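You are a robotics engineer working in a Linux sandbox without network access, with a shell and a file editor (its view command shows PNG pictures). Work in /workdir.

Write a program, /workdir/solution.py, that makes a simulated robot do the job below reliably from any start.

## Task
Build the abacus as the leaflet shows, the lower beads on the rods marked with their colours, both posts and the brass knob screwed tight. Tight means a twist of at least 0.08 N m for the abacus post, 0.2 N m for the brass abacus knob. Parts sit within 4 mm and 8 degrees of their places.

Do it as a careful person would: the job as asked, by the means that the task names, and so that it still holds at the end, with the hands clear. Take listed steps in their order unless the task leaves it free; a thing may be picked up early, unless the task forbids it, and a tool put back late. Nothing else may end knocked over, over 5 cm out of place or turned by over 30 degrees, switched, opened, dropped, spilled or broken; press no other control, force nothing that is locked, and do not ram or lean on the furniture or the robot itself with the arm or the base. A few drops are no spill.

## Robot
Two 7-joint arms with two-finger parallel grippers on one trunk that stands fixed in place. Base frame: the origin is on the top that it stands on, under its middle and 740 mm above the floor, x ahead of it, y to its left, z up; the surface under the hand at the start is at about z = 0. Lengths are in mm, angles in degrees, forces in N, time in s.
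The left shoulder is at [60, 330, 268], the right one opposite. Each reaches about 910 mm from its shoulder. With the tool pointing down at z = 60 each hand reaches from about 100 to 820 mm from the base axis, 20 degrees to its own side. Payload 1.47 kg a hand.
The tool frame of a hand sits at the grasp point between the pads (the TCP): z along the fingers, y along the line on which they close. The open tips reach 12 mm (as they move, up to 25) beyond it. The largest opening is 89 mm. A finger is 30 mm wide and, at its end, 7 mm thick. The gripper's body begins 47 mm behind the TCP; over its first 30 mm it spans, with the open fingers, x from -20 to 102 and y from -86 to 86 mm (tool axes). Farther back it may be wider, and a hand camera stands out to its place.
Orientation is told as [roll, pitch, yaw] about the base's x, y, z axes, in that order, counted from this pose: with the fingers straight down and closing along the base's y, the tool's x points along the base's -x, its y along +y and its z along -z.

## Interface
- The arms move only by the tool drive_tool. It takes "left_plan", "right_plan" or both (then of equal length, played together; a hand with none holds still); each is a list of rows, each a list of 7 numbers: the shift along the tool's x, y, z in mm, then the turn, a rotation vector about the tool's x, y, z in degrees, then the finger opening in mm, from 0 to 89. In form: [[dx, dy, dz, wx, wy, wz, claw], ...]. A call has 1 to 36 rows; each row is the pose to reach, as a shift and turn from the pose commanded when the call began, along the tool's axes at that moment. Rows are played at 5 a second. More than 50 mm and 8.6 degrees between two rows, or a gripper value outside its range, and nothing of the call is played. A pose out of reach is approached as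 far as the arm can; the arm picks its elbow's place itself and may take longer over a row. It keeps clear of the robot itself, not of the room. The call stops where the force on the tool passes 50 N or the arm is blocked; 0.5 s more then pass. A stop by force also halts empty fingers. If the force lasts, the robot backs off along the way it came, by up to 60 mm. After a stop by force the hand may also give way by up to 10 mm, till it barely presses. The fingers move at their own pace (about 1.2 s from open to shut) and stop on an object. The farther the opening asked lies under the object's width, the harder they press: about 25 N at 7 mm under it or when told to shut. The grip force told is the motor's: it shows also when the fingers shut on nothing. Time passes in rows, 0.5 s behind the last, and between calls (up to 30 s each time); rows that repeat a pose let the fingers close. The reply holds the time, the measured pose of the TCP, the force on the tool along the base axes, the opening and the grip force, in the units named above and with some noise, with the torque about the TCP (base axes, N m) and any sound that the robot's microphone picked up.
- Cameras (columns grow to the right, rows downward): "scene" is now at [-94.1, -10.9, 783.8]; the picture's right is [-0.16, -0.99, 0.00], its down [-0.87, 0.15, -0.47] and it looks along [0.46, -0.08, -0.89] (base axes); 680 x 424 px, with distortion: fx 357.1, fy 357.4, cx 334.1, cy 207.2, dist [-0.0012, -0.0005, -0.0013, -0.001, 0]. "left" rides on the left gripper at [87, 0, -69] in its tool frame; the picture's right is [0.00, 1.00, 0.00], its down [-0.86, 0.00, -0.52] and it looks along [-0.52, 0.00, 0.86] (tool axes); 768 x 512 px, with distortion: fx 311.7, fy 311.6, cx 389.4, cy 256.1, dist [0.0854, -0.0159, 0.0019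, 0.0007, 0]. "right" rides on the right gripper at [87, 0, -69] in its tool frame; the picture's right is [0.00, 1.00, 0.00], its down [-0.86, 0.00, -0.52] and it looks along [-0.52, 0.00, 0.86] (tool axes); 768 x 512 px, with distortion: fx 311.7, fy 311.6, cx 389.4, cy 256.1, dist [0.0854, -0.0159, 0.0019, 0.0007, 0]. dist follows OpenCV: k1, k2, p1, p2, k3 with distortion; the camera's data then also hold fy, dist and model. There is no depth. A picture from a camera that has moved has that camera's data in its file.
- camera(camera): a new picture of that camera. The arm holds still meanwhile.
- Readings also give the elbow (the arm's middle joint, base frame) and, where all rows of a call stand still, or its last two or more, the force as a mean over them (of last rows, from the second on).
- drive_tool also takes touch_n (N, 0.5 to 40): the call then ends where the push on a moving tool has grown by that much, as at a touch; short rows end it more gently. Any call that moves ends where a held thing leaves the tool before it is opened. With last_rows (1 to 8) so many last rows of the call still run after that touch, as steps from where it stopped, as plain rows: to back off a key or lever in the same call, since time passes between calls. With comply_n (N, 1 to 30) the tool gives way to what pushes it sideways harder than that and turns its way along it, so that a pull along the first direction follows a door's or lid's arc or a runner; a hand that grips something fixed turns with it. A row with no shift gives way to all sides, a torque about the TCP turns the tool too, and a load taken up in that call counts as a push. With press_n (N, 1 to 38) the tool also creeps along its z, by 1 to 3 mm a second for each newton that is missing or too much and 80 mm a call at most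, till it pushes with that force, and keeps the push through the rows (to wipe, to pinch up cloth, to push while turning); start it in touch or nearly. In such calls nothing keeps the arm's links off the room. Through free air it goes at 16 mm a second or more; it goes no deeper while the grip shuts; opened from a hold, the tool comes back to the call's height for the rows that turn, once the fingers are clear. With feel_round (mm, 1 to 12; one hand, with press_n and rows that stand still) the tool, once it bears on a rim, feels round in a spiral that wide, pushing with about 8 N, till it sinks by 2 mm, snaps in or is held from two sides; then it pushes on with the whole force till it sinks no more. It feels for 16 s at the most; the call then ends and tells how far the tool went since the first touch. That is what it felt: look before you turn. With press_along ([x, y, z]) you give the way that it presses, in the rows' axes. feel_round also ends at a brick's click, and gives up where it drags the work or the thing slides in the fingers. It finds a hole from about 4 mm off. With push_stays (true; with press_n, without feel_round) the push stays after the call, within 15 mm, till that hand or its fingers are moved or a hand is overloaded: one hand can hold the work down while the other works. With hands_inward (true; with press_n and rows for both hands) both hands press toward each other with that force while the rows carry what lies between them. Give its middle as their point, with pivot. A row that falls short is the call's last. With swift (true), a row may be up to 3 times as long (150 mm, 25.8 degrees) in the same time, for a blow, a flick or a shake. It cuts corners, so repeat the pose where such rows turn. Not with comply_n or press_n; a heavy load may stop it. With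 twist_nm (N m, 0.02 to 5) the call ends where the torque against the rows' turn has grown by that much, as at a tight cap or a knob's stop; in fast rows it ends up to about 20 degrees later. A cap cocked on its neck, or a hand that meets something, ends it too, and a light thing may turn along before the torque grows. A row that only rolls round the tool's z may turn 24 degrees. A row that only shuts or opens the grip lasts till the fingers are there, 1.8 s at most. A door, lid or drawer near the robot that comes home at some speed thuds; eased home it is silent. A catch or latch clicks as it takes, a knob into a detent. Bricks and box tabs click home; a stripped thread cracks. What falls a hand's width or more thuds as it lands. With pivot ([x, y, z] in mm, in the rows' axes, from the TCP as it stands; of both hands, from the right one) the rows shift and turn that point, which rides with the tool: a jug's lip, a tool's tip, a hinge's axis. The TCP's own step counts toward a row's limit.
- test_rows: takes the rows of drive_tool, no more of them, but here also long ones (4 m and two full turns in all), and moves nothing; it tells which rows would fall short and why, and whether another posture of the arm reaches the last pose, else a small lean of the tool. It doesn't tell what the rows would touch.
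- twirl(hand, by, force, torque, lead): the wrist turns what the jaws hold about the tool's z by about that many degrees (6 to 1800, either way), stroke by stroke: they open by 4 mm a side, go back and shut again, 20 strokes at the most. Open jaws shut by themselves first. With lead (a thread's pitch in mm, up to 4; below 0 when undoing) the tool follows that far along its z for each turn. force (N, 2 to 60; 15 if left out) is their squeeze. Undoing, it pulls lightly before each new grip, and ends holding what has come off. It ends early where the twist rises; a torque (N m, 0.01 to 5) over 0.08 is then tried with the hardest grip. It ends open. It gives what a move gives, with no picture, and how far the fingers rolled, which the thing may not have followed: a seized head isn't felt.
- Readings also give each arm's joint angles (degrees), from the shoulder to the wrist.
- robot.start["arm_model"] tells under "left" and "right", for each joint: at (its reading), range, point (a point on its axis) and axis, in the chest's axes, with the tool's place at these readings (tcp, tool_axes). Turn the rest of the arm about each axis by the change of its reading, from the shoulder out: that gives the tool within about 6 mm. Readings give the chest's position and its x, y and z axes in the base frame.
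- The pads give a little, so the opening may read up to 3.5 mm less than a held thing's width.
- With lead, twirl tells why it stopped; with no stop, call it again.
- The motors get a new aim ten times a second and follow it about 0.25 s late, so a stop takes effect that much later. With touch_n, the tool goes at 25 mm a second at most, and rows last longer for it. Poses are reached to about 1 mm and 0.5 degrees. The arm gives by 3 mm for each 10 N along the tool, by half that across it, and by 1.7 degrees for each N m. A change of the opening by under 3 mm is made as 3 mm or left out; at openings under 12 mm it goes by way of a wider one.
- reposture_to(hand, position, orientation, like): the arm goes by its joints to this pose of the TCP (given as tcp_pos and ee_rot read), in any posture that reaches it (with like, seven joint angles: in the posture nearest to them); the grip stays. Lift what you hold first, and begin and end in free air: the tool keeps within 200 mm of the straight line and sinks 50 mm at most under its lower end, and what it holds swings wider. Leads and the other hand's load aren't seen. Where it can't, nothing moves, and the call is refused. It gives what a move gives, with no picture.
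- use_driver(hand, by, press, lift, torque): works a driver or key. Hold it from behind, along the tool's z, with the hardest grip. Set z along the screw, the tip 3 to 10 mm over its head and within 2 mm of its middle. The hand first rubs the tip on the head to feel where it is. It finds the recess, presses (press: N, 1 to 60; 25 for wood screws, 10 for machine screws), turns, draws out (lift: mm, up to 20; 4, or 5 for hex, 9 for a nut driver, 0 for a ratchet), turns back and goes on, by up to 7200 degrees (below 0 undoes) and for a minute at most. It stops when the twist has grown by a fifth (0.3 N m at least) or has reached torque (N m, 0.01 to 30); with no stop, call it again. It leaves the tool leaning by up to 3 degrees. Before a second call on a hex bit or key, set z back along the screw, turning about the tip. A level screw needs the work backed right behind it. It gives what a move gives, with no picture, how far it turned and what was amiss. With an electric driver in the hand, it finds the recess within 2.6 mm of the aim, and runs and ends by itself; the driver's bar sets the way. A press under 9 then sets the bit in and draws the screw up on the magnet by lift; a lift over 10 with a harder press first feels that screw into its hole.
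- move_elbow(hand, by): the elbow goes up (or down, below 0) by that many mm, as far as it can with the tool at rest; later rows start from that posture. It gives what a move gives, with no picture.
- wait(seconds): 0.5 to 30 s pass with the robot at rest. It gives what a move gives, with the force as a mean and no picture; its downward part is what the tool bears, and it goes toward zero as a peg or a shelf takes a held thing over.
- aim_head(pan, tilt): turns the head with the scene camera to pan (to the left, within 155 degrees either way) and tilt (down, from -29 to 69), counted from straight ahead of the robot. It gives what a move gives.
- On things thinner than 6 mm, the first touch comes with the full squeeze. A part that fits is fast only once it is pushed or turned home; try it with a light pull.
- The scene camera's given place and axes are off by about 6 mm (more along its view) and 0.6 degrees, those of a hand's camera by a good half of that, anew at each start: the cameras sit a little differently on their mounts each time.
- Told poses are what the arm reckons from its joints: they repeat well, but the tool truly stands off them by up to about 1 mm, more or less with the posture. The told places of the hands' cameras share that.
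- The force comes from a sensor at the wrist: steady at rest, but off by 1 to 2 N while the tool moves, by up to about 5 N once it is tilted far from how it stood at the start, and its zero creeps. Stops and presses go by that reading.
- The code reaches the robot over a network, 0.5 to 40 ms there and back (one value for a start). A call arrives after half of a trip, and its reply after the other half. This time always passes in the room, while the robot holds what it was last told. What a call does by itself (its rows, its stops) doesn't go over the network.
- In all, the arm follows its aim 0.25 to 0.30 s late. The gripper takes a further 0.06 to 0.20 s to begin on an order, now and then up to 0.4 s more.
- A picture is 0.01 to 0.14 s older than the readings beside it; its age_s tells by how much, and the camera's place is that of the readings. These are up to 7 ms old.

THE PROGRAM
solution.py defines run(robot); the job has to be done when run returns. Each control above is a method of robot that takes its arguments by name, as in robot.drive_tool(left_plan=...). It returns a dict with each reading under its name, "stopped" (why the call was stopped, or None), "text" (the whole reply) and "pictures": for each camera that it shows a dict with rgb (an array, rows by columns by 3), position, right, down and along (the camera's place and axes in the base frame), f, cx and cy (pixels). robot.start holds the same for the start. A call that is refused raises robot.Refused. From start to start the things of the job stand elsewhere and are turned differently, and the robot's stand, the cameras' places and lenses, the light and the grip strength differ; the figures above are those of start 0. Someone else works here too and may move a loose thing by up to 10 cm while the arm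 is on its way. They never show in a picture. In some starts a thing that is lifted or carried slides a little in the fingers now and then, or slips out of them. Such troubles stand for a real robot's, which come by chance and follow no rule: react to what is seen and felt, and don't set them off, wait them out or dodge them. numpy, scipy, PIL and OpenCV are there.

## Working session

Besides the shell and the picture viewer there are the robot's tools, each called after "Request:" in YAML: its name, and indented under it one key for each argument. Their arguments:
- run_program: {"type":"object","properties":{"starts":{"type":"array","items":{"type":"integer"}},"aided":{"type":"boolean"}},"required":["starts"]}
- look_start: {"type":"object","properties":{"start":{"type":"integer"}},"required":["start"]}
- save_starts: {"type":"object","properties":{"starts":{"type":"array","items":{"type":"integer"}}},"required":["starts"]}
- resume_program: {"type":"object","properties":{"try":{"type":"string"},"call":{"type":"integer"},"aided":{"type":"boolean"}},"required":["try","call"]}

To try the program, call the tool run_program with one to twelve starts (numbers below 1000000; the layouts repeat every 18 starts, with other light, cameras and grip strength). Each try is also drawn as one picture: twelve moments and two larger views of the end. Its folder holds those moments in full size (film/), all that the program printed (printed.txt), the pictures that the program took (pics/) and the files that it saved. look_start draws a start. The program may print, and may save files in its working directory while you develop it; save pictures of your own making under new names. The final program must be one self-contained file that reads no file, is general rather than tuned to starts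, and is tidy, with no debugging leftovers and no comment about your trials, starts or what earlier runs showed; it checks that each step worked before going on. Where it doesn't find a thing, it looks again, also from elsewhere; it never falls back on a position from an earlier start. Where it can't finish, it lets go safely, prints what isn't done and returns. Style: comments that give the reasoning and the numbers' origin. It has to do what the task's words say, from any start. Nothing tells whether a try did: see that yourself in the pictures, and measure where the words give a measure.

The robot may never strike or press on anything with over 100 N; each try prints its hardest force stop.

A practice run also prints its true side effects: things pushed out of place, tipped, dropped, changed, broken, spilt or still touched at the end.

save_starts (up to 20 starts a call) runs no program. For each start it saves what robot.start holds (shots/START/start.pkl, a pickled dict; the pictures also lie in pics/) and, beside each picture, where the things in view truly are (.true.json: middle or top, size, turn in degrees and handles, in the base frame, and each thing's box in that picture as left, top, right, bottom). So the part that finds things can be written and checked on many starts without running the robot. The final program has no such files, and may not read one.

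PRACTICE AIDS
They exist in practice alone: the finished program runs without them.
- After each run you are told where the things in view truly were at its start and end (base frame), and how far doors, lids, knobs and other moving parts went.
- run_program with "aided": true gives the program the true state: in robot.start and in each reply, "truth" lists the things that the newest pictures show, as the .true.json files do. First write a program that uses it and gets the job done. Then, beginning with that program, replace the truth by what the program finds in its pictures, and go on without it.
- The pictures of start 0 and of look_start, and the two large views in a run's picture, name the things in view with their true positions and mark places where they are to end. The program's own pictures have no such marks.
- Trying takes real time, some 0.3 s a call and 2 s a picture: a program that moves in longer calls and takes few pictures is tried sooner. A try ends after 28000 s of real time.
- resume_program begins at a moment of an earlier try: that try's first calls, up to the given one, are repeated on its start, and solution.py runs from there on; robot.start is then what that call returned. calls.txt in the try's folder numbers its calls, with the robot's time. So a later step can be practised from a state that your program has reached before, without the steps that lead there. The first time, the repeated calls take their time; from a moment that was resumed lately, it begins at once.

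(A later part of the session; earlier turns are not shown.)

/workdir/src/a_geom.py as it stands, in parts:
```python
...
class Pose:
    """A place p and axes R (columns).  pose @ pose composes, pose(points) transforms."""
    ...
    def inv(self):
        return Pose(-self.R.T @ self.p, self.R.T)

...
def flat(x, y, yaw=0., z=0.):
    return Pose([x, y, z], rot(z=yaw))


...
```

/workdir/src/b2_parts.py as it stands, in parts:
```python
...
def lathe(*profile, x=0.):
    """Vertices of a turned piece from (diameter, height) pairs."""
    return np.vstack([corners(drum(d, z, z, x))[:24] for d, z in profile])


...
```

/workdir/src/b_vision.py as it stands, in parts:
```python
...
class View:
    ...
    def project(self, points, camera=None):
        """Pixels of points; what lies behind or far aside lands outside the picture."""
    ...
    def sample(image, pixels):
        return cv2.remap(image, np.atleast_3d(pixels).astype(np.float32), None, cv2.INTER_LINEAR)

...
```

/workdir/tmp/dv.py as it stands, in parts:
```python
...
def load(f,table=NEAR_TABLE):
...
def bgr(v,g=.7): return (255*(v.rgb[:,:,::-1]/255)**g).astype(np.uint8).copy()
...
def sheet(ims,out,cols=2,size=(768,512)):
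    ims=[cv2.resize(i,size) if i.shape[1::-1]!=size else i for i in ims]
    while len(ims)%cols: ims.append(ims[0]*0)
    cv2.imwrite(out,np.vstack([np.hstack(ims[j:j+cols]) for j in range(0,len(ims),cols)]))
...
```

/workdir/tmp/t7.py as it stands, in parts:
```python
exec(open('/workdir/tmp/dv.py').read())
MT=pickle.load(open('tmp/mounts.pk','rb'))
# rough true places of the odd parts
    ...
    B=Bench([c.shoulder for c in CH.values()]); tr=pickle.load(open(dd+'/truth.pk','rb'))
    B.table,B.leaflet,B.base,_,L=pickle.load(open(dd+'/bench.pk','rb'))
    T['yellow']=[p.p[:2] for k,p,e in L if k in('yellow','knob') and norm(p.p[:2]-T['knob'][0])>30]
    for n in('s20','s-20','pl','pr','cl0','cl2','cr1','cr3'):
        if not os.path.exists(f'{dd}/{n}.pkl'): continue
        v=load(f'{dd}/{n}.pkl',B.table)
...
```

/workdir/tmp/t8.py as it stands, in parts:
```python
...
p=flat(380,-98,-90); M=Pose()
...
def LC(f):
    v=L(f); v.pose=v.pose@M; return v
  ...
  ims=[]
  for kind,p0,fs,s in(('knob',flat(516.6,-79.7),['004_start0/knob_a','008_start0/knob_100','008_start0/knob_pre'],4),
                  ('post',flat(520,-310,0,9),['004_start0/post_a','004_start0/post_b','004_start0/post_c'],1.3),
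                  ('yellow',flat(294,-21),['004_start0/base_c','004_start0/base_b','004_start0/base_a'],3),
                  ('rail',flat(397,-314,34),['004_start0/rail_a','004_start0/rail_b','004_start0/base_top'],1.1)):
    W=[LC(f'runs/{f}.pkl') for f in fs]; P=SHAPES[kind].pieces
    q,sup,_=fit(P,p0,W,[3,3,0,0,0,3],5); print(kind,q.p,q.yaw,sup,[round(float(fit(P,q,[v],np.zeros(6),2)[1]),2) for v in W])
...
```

View /workdir/tmp/a.png

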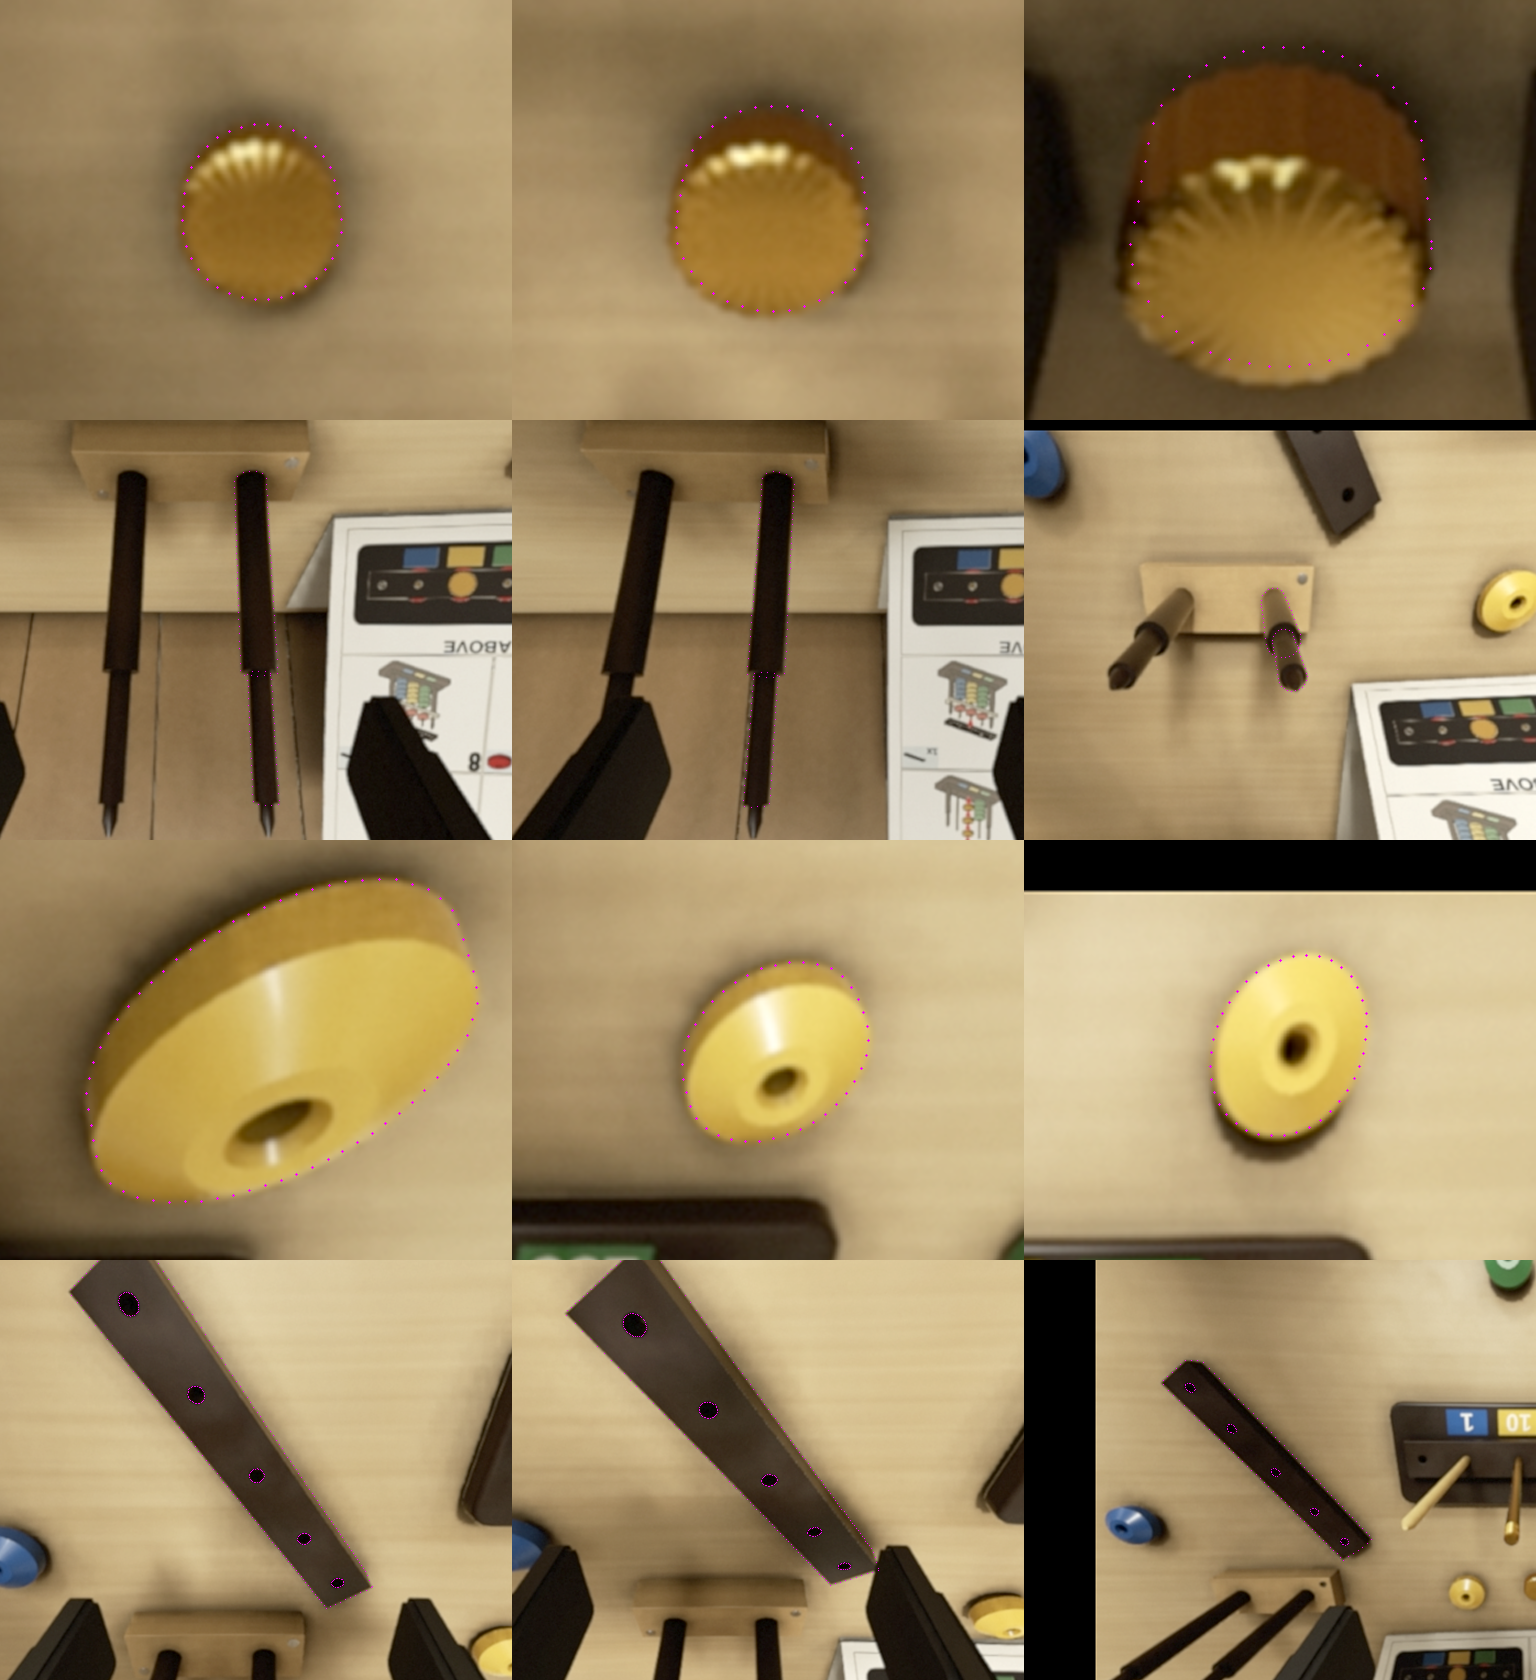

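```bash
cd /workdir && cat > tmp/t9.py <<'E'
__name__='x'; exec(open('/workdir/tmp/t8.py').read())
W=[LC(f'runs/{f}.pkl') for f in ['004_start0/knob_a','008_start0/knob_100','008_start0/knob_pre','004_start0/base_c','004_start0/base_b']]
res=[]
for d in(27,27.5,28,28.5):
  for h in(14,15,16,17):
    for ch in(0,.7,1.5):
      P=[(lathe((d-2*ch,0),(d,ch),(d,h-ch),(d-2*ch,h)),None)]
      s=[fit(P,flat(519,-82),[v],[3,3,0,0,0,0],6) for v in W]
      res.append((round(float(np.mean([x[1] for x in s])),3),d,h,ch,np.array([x[0].p[:2] for x in s]).ravel().round(1)))
for r in sorted(res,key=lambda r:-r[0])[:4]: print(r)
MT=pickle.load(open('tmp/mounts.pk','rb')); ims=[]
for dd in('runs/009_start12','runs/009_start5','runs/009_start13'):
  L_=pickle.load(open(dd+'/bench.pk','rb'))[4]; b=[p for k,p,e in L_ if k=='beam'][0]; row=[]
  for n in ['s0','pl','pr']+[f'c{h}{k}' for h in'lr' for k in range(4)]:
    v=load(f'{dd}/{n}.pkl')
    if (dd,n[1]) in MT: m=MT[dd,n[1]]; v.pose=v.pose@Pose(m[0],m[1])
    e=b.inv()(v.pose.p); sd=np.sign(e[1])
    x,z=np.meshgrid(np.arange(-30,30,.3),np.arange(20,-8,-.3)); im=v.sample(bgr(v),v.project(b(np.stack([x,0*x+13*sd,z],-1))))
    cv2.putText(im,f'{n} {e[1]:.0f}',(2,12),0,.45,(0,0,255)); row.append(im)
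  ims+=row+[row[0]*0]
sheet(ims,'tmp/a.png',6,(200,94))
E
python3 tmp/t9.py
```

```text
[ 380.6  -101.07    0.  ] -89.99975203438825 0.8584772000950488 [ 2.1  -2.04  3.79]
(0.898, 27, 14, 0, array([517.6, -81.7, 518.9, -83.1, 520.5, -82.4, 522. , -82.6, 520.4, -82.4]))
(0.898, 28, 14, 0.7, array([517.9, -82.7, 518.9, -82.9, 520.6, -82.5, 522. , -82.6, 520.3, -82.2]))
(0.896, 27.5, 15, 0.7, array([517.4, -82.2, 518.5, -82.9, 519.9, -82.6, 521.6, -82.7, 519.7, -82.4]))
(0.893, 28, 15, 1.5, array([517.8, -82.6, 518.7, -82.9, 520. , -82.5, 521.2, -82.5, 519.4, -82.3]))
```

View /workdir/tmp/a.png

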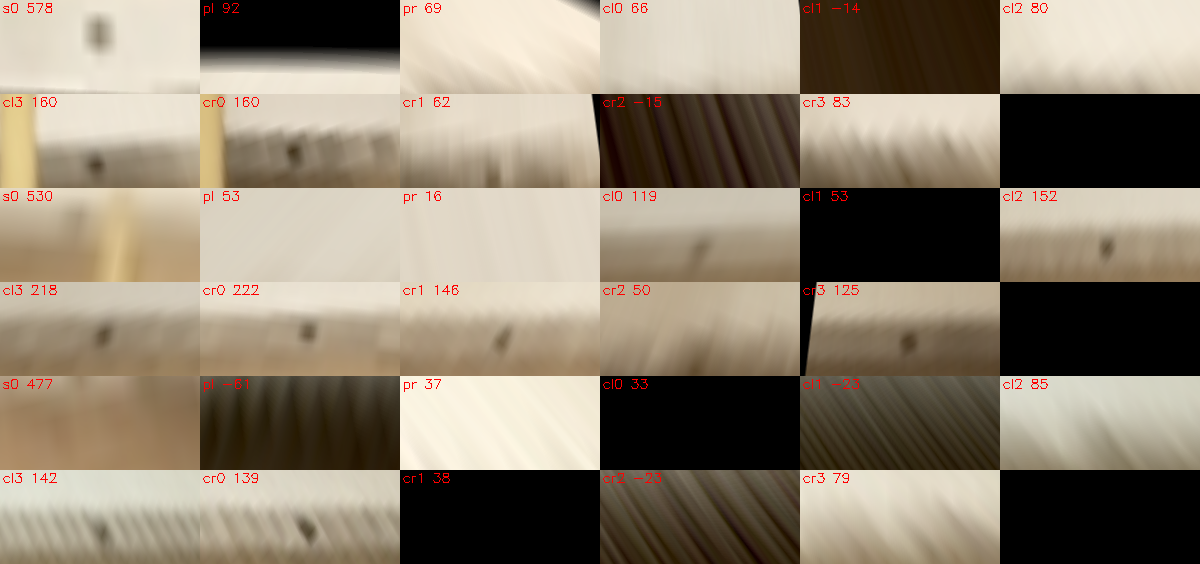

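```bash
cd /workdir; ls; ls src dev tmp runs; cat src/a_geom.py src/b_vision.py
```

```text
dev
pics
runs
shots
solution.py
src
start0
tmp
dev:
e1.py
e2.py
e3.py
e4.py
e5.py
e6.py
e7.py
kin.py
lib0.py

runs:
002_start1
003_start0
004_start0
005_start0
006_start0
007_start13
007_start8
007_start9
008_start0
008_start18
009_start12
009_start13
009_start17
009_start2
009_start3
009_start5
009_start8
009_start9

src:
a_geom.py
b2_parts.py
b_vision.py
c2_bench.py
c_arm.py

tmp:
a.png
b.png
c.png
cam.py
col.py
dv.py
k.py
k2.py
k3.py
m0.png
m1.png
m2.png
mont.py
mounts.pk
sc0.png
sc1.png
sc2.png
sheet.py
t1.py
t2.py
t3.py
t4.py
t5.py
t6.py
t7.py
t8.py
t9.py
"""Builds the toy abacus: two posts, twelve lower beads, the beam, three red beads, the rail, the knob.

Every part is found in a survey, measured from close by, gripped, measured again in the fingers
against the base, lowered with a touch guard and looked at once it is in place.  Units: mm, degrees, N.
"""
import itertools
from collections import namedtuple

import cv2
import numpy as np
from scipy.spatial.transform import Rotation

# ---------------------------------------------------------------------------------- geometry

DOWN = np.diag([-1., 1., -1.])      # the tool's axes at orientation [0, 0, 0]
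UP = np.array([0., 0., 1.])


def rot(x=0., y=0., z=0.):
    return Rotation.from_rotvec([x, y, z], degrees=True).as_matrix()


def orthonormal(m):
    u, _, v = np.linalg.svd(np.array(m, float))
    return u @ v


def norm(v):
    return np.linalg.norm(v, axis=-1)


def ramp(x, lo, hi):
    """0 at lo, 1 at hi, linear between."""
    return np.clip((x - lo) / (hi - lo), 0, 1)


class Pose:
    """A place p and axes R (columns).  pose @ pose composes, pose(points) transforms."""

    def __init__(self, p=(0, 0, 0), R=np.eye(3)):
        self.p, self.R = np.array(p, float), R

    def __matmul__(self, other):
        return Pose(self(other.p), self.R @ other.R)

    def __call__(self, points):
        return np.asarray(points, float) @ self.R.T + self.p

    def inv(self):
        return Pose(-self.R.T @ self.p, self.R.T)

    def moved(self, shift):
        return Pose(self.p + shift, self.R)

    def nudged(self, step):
        """Shifted and turned by six numbers in its own axes."""
        return self @ Pose(step[:3], rot(*step[3:]))

    @property
    def yaw(self):
        return np.degrees(np.arctan2(self.R[1, 0], self.R[0, 0]))


def flat(x, y, yaw=0., z=0.):
    return Pose([x, y, z], rot(z=yaw))


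def block(length, width, z0, z1, x=0., y=0., corner=0.):
    """An upright prism over a rectangle with round corners: pose, half sizes, corner radius."""
    return Pose([x, y, (z0 + z1) / 2]), np.array([length, width, z1 - z0]) / 2, corner


def drum(diameter, z0, z1, x=0., y=0.):
    return block(diameter, diameter, z0, z1, x, y, diameter / 2)


def corners(prism):
    pose, half, r = prism
    a = np.radians(np.arange(7.5, 360, 15))
    way = np.stack([np.cos(a), np.sin(a)], 1)
    xy = np.sign(way) * (half[:2] - r) + r * way
    return pose(np.vstack([np.c_[xy, np.full(len(a), z)] for z in (-half[2], half[2])]))


def rim_distance(xy, half, r):
    """Signed distance to a rectangle with round corners."""
    d = np.abs(xy) - half + np.asarray(r)[..., None]
    return norm(np.maximum(d, 0)) + np.minimum(d.max(-1), 0) - r


class Solids:
    """Prisms to keep clear of, each with the margin that it asks for."""

    def __init__(self, items=()):
        self.items = list(items)

    def add(self, pose, prisms, margin):
        self.items += [(pose @ own, half, r, margin) for own, half, r in prisms]
        return self

    def distance(self, points):
        """Distance of each point to the nearest prism, less its margin."""
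        points = np.asarray(points, np.float32)
        best = np.full(points.shape[:-1], 1e3, np.float32)
        for pose, half, r, margin in self.items:
            local = np.abs((points - pose.p.astype(np.float32)) @ pose.R.astype(np.float32))
            near = (local < half + margin + 120).all(-1)     # no ball of the robot is this large
            if near.any():
                local = local[near]
                d = np.stack([rim_distance(local[:, :2], half[:2], r), local[:, 2] - half[2]], -1)
                d = norm(np.maximum(d, 0)) + np.minimum(d.max(-1), 0) - margin
                best[near] = np.minimum(best[near], d)
        return best

    def hide(self, eye, point):
        """Whether the line of sight from the eye to the point meets a prism."""
        return self.distance(np.linspace(point, eye, int(norm(eye - point) / 4) + 2)).min() < 0

# ------------------------------------------------------------------------------------ vision

# The hand's camera in the tool's axes (columns: the picture's right, down and along).
MOUNT = Pose([87, 0, -69], np.array([[0, -.855, -.5186], [1, 0, 0], [0, -.5186, .855]]))
# Every layout of the stand leaves at least this much of the table before the robot.
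NEAR_TABLE = flat(330, 0), np.array([330., 400.])


class View:
    """A picture with its lens and place, and maps of how much each pixel looks like each material."""

    def __init__(self, picture, table, robot=None):
        self.rgb = picture['rgb'].astype(np.float32)
        self.focal = np.array([picture['f'], picture.get('fy', picture['f'])])
        self.middle = np.array([picture['cx'], picture['cy']])
        self.dist = np.array(picture.get('dist', np.zeros(5)), float)
        self.pose = Pose(picture['position'], orthonormal([picture[k] for k in ('right', 'down', 'along')]).T)
        self.tool = None        # where the hand was, if this is a hand's camera
        self.error = 12.        # how far the camera may stand off its told place
        self.table = table

    def prepare(self, robot):
        """Masks the robot (balls, Solids) and grades the pixels against the table's own colour."""
        height, width = self.rgb.shape[:2]
        grid = np.stack(np.meshgrid(np.arange(1.5, width, 4), np.arange(1.5, height, 4)), -1)
        rays = self.rays(grid)
        centres, radii = robot
        centres = (centres - self.pose.p).astype(np.float32)
        along = rays.astype(np.float32) @ centres.T
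        masked = ((along > 0) & ((centres ** 2).sum(1) - along ** 2 < radii ** 2)).any(-1)
        self.free = cv2.resize(1 - masked.astype(np.float32), (width, height))

        # The light's colour and the exposure drop out when a pixel is compared with the table.
        soft = cv2.GaussianBlur(self.rgb, (0, 0), .7)
        ground = self.pose.p + rays * (self.pose.p[2] / np.maximum(-rays[..., 2:], 1e-3))
        wood = soft[2::4, 2::4][:len(grid), :grid.shape[1]]
        pose, half = self.table
        on_table = (np.abs(pose.inv()(ground)[..., :2]) < half).all(-1) & ~masked
        warm = (wood[..., 0] > 1.25 * wood[..., 2]) & (wood.sum(-1) > 120)
        if (on_table & warm).sum() > 200:
            warm &= on_table
        wood = np.median(wood[warm], 0) if warm.any() else np.array([160., 130., 85.])
        red, green, blue = cv2.split(np.log((soft + 8) / (wood.astype(np.float32) + 8)))
        light = (red + green) / 2
        u = red - green
        v = blue - green - .16 * light      # the table's shadows are yellower by this slope
        tones = {'red': ramp(u, .35, .7),
                 'green': ramp(u, -.2, -.45) * ramp(v, .45, .25),
                 'blue': ramp(v, .45, .75) * ramp(u, -.15, -.35)}
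        plain = 1 - np.maximum(np.maximum(tones['red'], tones['green']), tones['blue'])
        tones['yellow'] = ramp(v, -.1, -.28) * ramp(light, -1.6, -1.1) * plain
        tones['white'] = ramp(v, .08, .2) * ramp(light, -.55, -.25) * plain
        tones['dark'] = ramp(v - light, .8, 1.3) * plain
        tones['bright'] = 1 - tones['dark']
        tones['black'] = np.maximum(tones['dark'], ramp(v, .14, .26) * plain)   # gloss turns it grey
        tones['table'] = np.clip(plain - tones['yellow'] - tones['white'] - tones['dark'], 0, 1)
        tones['top'] = tones['table'] * ramp(light, -.9, -.2)       # the panelling is darker wood
        self.tones, self.soft = tones, soft
        return self

    def rays(self, pixels):
        lens = np.array([[self.focal[0], 0, self.middle[0]], [0, self.focal[1], self.middle[1]], [0, 0, 1]])
        xy = cv2.undistortPoints(pixels.reshape(-1, 1, 2), lens, self.dist).reshape(pixels.shape)
        rays = np.concatenate([xy, np.ones_like(xy[..., :1])], -1) @ self.pose.R.T
        return rays / norm(rays)[..., None]

    def project(self, points, camera=None):
        """Pixels of points; what lies behind or far aside lands outside the picture."""
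        q = (camera or self.pose).inv()(points)
        depth = np.maximum(q[..., 2], 1)
        x, y = q[..., 0] / depth, q[..., 1] / depth
        r = np.minimum(x * x + y * y, 3.5)
        k1, k2, p1, p2, k3 = self.dist
        gain = 1 + r * (k1 + r * (k2 + r * k3))
        return np.stack([x * gain + 2 * p1 * x * y + p2 * (r + 2 * x * x),
                         y * gain + 2 * p2 * x * y + p1 * (r + 2 * y * y)], -1).clip(-9, 9) * self.focal + self.middle

    @staticmethod
    def sample(image, pixels):
        return cv2.remap(image, np.atleast_3d(pixels).astype(np.float32), None, cv2.INTER_LINEAR)

    def outline(self, vertices, pose):
        """Points (in the part's axes) round the outline of a convex piece, their pixels and outward normals."""
        q = (self.pose.inv() @ pose)(vertices)
        if q[:, 2].min() < 15:
            return np.zeros((0, 3)), np.zeros((0, 2)), np.zeros((0, 2))
        plane = q[:, :2] / q[:, 2:] * self.focal
        hull = cv2.convexHull(plane.astype(np.float32), returnPoints=False)[:, 0]
        after = np.roll(hull, -1)
        side = plane[after] - plane[hull]
        ends = np.cumsum(norm(side))
        at = np.arange(1, ends[-1], np.clip(ends[-1] / 40, 1.5, 5))
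        k = np.searchsorted(ends, at)
        share = 1 - (ends[k] - at) / norm(side)[k]
        points = vertices[hull[k]] + share[:, None] * (vertices[after[k]] - vertices[hull[k]])
        return points, self.project(pose(points)), side[k][:, ::-1] * [1, -1] / norm(side)[k, None]

    def edges(self, pixels, normals, tone, reach):
        """Where, along each normal, the material ends: offsets in pixels, weights, and what was in view."""
        steps = np.arange(-reach - 2, reach + 2.1, .5)
        at = pixels[:, None] + steps[:, None] * normals[:, None]
        # The colour's slope places an edge without bias; the tone, if given, says which edge is meant.
        colour = self.sample(self.soft, at)
        score = norm(colour[:, 5:-3] - colour[:, 3:-5]) * (1 - .4 * (steps[4:-4] / reach) ** 2)
        gate = np.ones_like(score)
        if tone:
            material = self.sample(self.tones[tone], at)
            gate = ramp(material[:, :-8] - material[:, 8:], .1, .55)
        score *= gate
        each, k = np.arange(len(score)), score[:, 1:-1].argmax(1) + 1
        a, b, c = (score[each, k + j] for j in (-1, 0, 1))
        peak = (b >= a) & (b >= c) & (b > 3)
        offsets = steps[4 + k] + .25 * peak * (c - a) / np.maximum(2 * b - a - c, 1e-6)
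        seen = self.sample(self.free, pixels[:, None])[:, 0] > .99
        return offsets, peak * seen * gate[each, k] * np.minimum(b / 10, 1), seen


def fit(pieces, pose, views, free, reach=6, mount=None):
    """Lays a part's outlines on the edges in the views.

    pieces: (vertices, tone) of convex pieces.  free: how far the pose may be off, along and about
    its own axes (0: fixed).  mount: the same for the camera, where that is to be calibrated too.
    Returns the pose, the share of the visible outline that found its edge, and the camera's correction.
    """
    spread = np.r_[free, np.zeros(6) if mount is None else mount]
    active = np.flatnonzero(spread)
    told = [view.pose for view in views]
    x, support = np.zeros(12), 0.
    for radius in (reach, max(reach / 2, 2.5), 2.5, 2):
        marks, visible, total = [], 0, 0
        for view, camera in zip(views, told):
            view.pose = camera.nudged(x[6:])
            found = []
            for vertices, tone in pieces:
                points, pixels, normals = view.outline(vertices, pose.nudged(x[:6]))
                total += len(points)
                if len(points):
                    offsets, weights, seen = view.edges(pixels, normals, tone, radius)
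                    visible += seen.sum()
                    found.append(np.c_[points, normals, (pixels * normals).sum(1) + offsets, weights][weights > 0])
            view.pose = camera
            marks.append(np.vstack(found + [np.zeros((0, 7))]))
        weights = np.concatenate([m[:, 6] for m in marks])
        if len(weights) < 8:
            return pose, 0., np.zeros(6)

        def misses(x):
            part = pose.nudged(x[:6])
            return np.concatenate([(view.project(part(m[:, :3]), camera.nudged(x[6:])) * m[:, 3:5]).sum(1) - m[:, 5]
                                   for view, camera, m in zip(views, told, marks)])

        miss = misses(x)
        if len(active):
            J = np.stack([(misses(x + .02 * np.eye(12)[k]) - miss) / .02 for k in active], 1)
            step = np.zeros(len(active))
            for scale in (radius, radius / 2, radius / 4, radius / 4):      # stray edges fade out step by step
                w = weights / (1 + ((miss + J @ step) / scale) ** 2) ** 2
                step = -np.linalg.solve(J.T * w @ J + np.diag(spread[active] ** -2),
                                        J.T * w @ miss + x[active] / spread[active] ** 2)
            x[active] += step
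            miss = miss + J @ step
        support = weights[np.abs(miss) < 1.2].sum() / max(visible, total / 2)
    return pose.nudged(x[:6]), support, x[6:]
```

```bash
cd /workdir; cat src/b2_parts.py src/c_arm.py
```

```text
def scan(view, tone, stencil, centre, span, cell, yaws=(0,), least=.4):
    """Places on the table where a footprint is filled with a tone and its surroundings are not.

    stencil: length, width and corner radius of the footprint, and the heights at which it is looked for.
    Returns (score, pose) pairs, the best first.
    """
    length, width, corner, heights = stencil
    half = np.array([length, width]) / 2
    pad = int((norm(half - corner) + corner) / cell) + 7
    xs, ys = (c + cell * np.arange(-int(s / cell) - pad, int(s / cell) + pad + 1) for c, s in zip(centre, span))
    ground = np.stack(np.meshgrid(xs, ys, [0.], indexing='ij'), -1)[:, :, 0]
    shown = view.free * view.tones[tone]
    filled = np.mean([view.sample(shown, view.project(ground + z * UP)) for z in heights], 0)
    if filled.max() < least:
        return []
    around = cell * np.stack(np.meshgrid(*[np.arange(-pad, pad + 1)] * 2, indexing='ij'), -1)
    scores = []
    for yaw in yaws:
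        d = rim_distance(around @ rot(z=yaw)[:2, :2], half, corner)
        inside, outside = d < -2.5, (d > 2 * cell) & (d < 5 * cell)
        kernel = (inside / inside.sum() - outside / outside.sum()).astype(np.float32)
        scores.append(cv2.filter2D(filled, -1, kernel)[pad:-pad, pad:-pad])
    best, turn = np.max(scores, 0), np.argmax(scores, 0)
    size = 2 * int(max(width, 30) / 2 / cell) + 1
    peaks = np.argwhere((best > least) & (best == cv2.dilate(best, np.ones((size, size), np.uint8))))
    found = [(float(best[i, j]), flat(xs[i + pad], ys[j + pad], yaws[turn[i, j]])) for i, j in peaks]
    return sorted(found, key=lambda pair: -pair[0])


# ------------------------------------------------------------------------------------- parts
# All sizes were measured in calibrated pictures.  A part's axes sit at the middle of its
# underside, x along its length.

def lathe(*profile, x=0.):
    """Vertices of a turned piece from (diameter, height) pairs."""
    return np.vstack([corners(drum(d, z, z, x))[:24] for d, z in profile])


# prisms: its bulk.  pieces: the outlines to fit.  tone, stencil: what scan looks for.
# width: what the fingers close on.  hold: height of the TCP over its underside when gripped.
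Shape = namedtuple('Shape', 'prisms pieces tone stencil width hold')

RODS, POST_HOLES = (-44, 0, 44), (-81, 81)
ROD_TIPS = (192, 206, 192)
STRIP_TOP, BEAM_SEAT, RAIL_SEAT, KNOB_SEAT = 32, 130, 180, 194
POST_SEAT = 21          # underside of a post's stud when it is screwed home
POST_IN_STAND = 9
BEAD_HEIGHT = 20
LOW_HOLD = 26.5         # the finger tips then clear the table by 2 mm
COLOURS = ('green', 'yellow', 'blue', 'red')


def bar(width, height, tone, holes):
    prism = block(190, width, 0, height)
    pieces = [(corners(prism), tone)] + [(lathe((d, height), x=x), None) for x, d in holes]
    return Shape([prism], pieces, tone, (190, width, 0, [height - 4]), width, LOW_HOLD)


SHAPES = {colour: Shape([drum(36, 0, 20)], [(lathe((18, 0), (36, 6), (36, 14), (18, 20)), colour)],
                        colour, (36, 36, 18, [10]), 36, LOW_HOLD) for colour in COLOURS}
SHAPES['knob'] = Shape([drum(28, 0, 16)], [(lathe((27, 0), (27, 13), (24, 15)), 'yellow')],
                       'yellow', (27, 27, 13.5, [8]), 27.5, LOW_HOLD)
SHAPES['beam'] = bar(26, 12, 'white', [(x, 7) for x in RODS] + [(x, 11) for x in POST_HOLES])
SHAPES['rail'] = bar(30, 14, 'dark', [(x, 7) for x in RODS + POST_HOLES])
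SHAPES['post'] = Shape([drum(6, 0, 11), drum(16, 11, 109), drum(10, 109, 170)],
                       [(lathe((16, 11), (16, 109)), 'dark'), (lathe((10, 109), (10, 159)), 'dark')],
                       'dark', (16, 16, 8, range(25, 165, 18)), 10, 159)

LABELS = [block(34.4, 20.4, 16.2, 16.2, x, -29) for x in RODS]
PLATE_PIECES = [(corners(block(219, 89, 0, 14.3, corner=12)), 'black')] + [(corners(x), 'bright') for x in LABELS]
# Rods and holes are faint, so they only refine a fit; the rods reach up close to the camera.
ROD_PIECES = ([(lathe((6.1, STRIP_TOP), (6.1, 185.5), (1.5, 192), x=x), None) for x in RODS[::2]]
              + [(lathe((6, STRIP_TOP), (6, 204), (4, 206)), None)]
              + [(lathe((7.1, STRIP_TOP), x=x), None) for x in POST_HOLES])
BASE_PRISMS = ([block(220, 90, 0, 16, corner=12), block(190, 30, 16, STRIP_TOP)]
               + [drum(6, STRIP_TOP, tip, x) for x, tip in zip(RODS, ROD_TIPS)])

TABLE_HALF = np.array([440., 650.])
# The leaflet is an A3 sheet that leans back by 30 degrees from its lower edge.
LEAFLET = (Pose([74, 0, 129], rot(y=30)), np.array([.5, 210, 148.5]), 0.)
ON_TABLE = [8, 8, 0, 0, 0, 6]       # a part that lies flat may only shift and turn

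# -------------------------------------------------------------------------------------- arms

# Balls (x ahead, y inward, z up from the shoulder, radius) round the links of the upright arm,
# by the joint that they follow.  The link lengths are those of arm_model, the girths from pictures.
LINK_BALLS = {
    1: [(0, 0, 0, 62), (0, 62, 0, 62), (0, 68, 70, 55), (0, 60, 135, 58), (0, 0, 140, 58), (0, 0, 210, 52)],
    2: [(52, 40, 293, 62), (52, -40, 293, 62)],
    3: [(-25, 0, 380, 58), (-25, 0, 450, 52), (-25, 0, 520, 52), (-25, 0, 580, 52)],
    5: [(-25, 25, 635, 50), (-25, -25, 635, 50), (-101, 0, 625, 48), (-101, 0, 670, 44)],
}
UPPER_ARM = 8           # so many of these balls belong to the upper arm

# Balls in the tool's axes round the gripper's body, the box on its back, its camera and its flange.
HAND_BALLS = np.array(
    [(x, y, -61, 15) for x in (-13, 13) for y in (-38, -13, 13, 38)]
    + [(0, y, z, r) for y in (-22, 22) for z, r in ((-80, 33), (-108, 36), (-135, 39))]
    + [(-42, y, z, 17) for y in (-8, 8) for z in (-93, -112)]
    + [(92, 0, -68, 21), (92, 0, -92, 22), (60, 0, -115, 18), (0, 0, -175, 52)], float)

# The head's mast: foot, neck, plate, and the pole that leans back from the plate.
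MAST = [drum(96, 0, 55), drum(70, 55, 100), block(184, 56, 98, 112, x=-18),
        (Pose([-66, 0, 462], rot(y=-8.1)), np.array([22., 22., 362.]), 0.)]
COLUMN = [drum(128, 0, 16), drum(108, 0, 268), block(50, 50, 10, 70, x=-70)]

PARK = np.array([0., -10, 0, 35, 0, 40, 0])         # upright, out of the other arm's way


def tip_reach(gap):
    """How far the finger tips stand beyond the TCP: 25 when nearly shut, 12 when wide open."""
    return 25 - 13 * (max(gap - 20, 0) / 69) ** 2


def hand_balls(gap):
    """Balls round the hand at this opening: thin tips, pads, the flaring linkage, then the body."""
    tip, y, knuckle = tip_reach(gap), gap / 2, 40 + .37 * gap
    finger = [(x, y + 3.6, tip - z, 3.7) for x in np.linspace(-11.5, 11.5, 5) for z in (3.7, 9)]
    finger += [(x, y + 6.5, tip - z, 7) for x in (-9, 0, 9) for z in (17, 26, 35, 44)]
    finger += [(0, *at, 15) for at in np.linspace((y + 14, tip - 50), (knuckle, -50), 3)]
    return np.vstack([finger, np.array(finger) * [1, -1, 1, 1], HAND_BALLS])


class Chain:
    """The kinematics of one arm, for many postures at once."""

    def __init__(self, model, chest):
        self.limits = np.array(model['range'], float)
        self.points = np.array(model['point']) + chest
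        self.axes = np.array(model['axis']) / norm(model['axis'])[:, None]
        self.tool = Pose(np.array(model['tcp']) + chest, orthonormal(model['tool_axes']).T)
        # Restate the model for the posture with all joints at zero.
        Rs, ts = self.links(-np.array(model['at'], float))
        self.points = np.einsum('jab,jb->ja', Rs[0], self.points) + ts[0]
        self.axes = np.einsum('jab,jb->ja', Rs[0], self.axes)
        self.tool = Pose(ts[0, 6], Rs[0, 6]) @ self.tool
        self.shoulder = self.points[1]
        inward = np.array([1, -np.sign(self.shoulder[1]), 1])
        self.joint_of = np.array([j for j, balls in LINK_BALLS.items() for _ in balls])
        balls = np.vstack(list(LINK_BALLS.values())).astype(float)
        self.centres, self.radii = self.shoulder + balls[:, :3] * inward, balls[:, 3]

    def links(self, q):
        q = np.atleast_2d(q)
        R, t, Rs, ts = np.tile(np.eye(3), (len(q), 1, 1)), np.zeros((len(q), 3)), [], []
        for j in range(7):
            hinge = R @ self.points[j] + t
            R = R @ Rotation.from_rotvec(np.radians(q[:, j, None]) * self.axes[j]).as_matrix()
            t = hinge - R @ self.points[j]
            Rs.append(R)
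            ts.append(t)
        return np.stack(Rs, 1), np.stack(ts, 1)

    def tool_at(self, q):
        Rs, ts = self.links(q)
        return Rs[:, 6] @ self.tool.p + ts[:, 6], Rs[:, 6] @ self.tool.R

    def balls(self, q, on_tool):
        """Centres (postures x balls x 3) and radii of the links' balls, then of those on the tool."""
        Rs, ts = self.links(q)
        arm = np.einsum('nkab,kb->nka', Rs[:, self.joint_of], self.centres) + ts[:, self.joint_of]
        hand = np.einsum('nab,kb->nka', Rs[:, 6], self.tool(on_tool[:, :3])) + ts[:, 6, None]
        return np.hstack([arm, hand]), np.r_[self.radii, on_tool[:, 3]]

    def solve(self, poses, seed=None, swivel=0.):
        """Joint angles for the poses, and which of them are reached within the joints' ranges.

        The third joint is held, so that the elbow stays above the line to the hand unless swivelled.
        """
        p, R = np.array([x.p for x in poses]), np.array([x.R for x in poses])
        if seed is None:
            wrist = p - 247 * R[:, :, 2] - self.shoulder
            q = np.tile([0., 10, swivel, 110, 0, 60, 0], (len(p), 1))
            q[:, 0] = np.degrees(np.arctan2(wrist[:, 1], wrist[:, 0])) * self.axes[0, 2] - swivel
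            left = self.tool_at(q)[1].transpose(0, 2, 1) @ R
            q[:, 6] = np.degrees(np.arctan2(left[:, 1, 0], left[:, 0, 0])) * self.axes[6, 2]
        else:
            q = np.array(np.broadcast_to(seed, (len(p), 7)))
        for _ in range(25):     # damped least squares; 300 mm weigh as much as a radian
            Rs, ts = self.links(q)
            tcp = Rs[:, 6] @ self.tool.p + ts[:, 6]
            turn = Rotation.from_matrix(R @ (Rs[:, 6] @ self.tool.R).transpose(0, 2, 1)).as_rotvec()
            error = np.hstack([(p - tcp) / 300, turn])
            if np.abs(error).max() < 1e-4:
                break
            axes = np.einsum('njab,jb->nja', Rs, self.axes)
            levers = tcp[:, None] - np.einsum('njab,jb->nja', Rs, self.points) - ts
            J = np.concatenate([np.cross(axes, levers) / 300, axes], 2)
            J[:, 2] = 0
            step = (J @ np.linalg.solve(J.transpose(0, 2, 1) @ J + 2e-3 * np.eye(6), error[..., None]))[..., 0]
            q += np.degrees(step / np.maximum(1, np.abs(step).max(1, keepdims=True) / .5))
        q[:, ::2] = (q[:, ::2] + 180) % 360 - 180
        # Near the last joint's stops the arm starts to swing its elbow aside, and a nearly
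        # straight elbow leaves no room for corrections.
        spare = np.minimum(q - self.limits[:, 0], self.limits[:, 1] - q)
        return q, (np.abs(error).max(1) < 2e-3) & (spare > [8, 8, 8, 8, 8, 8, 22]).all(1) & (q[:, 3] > 30)
```

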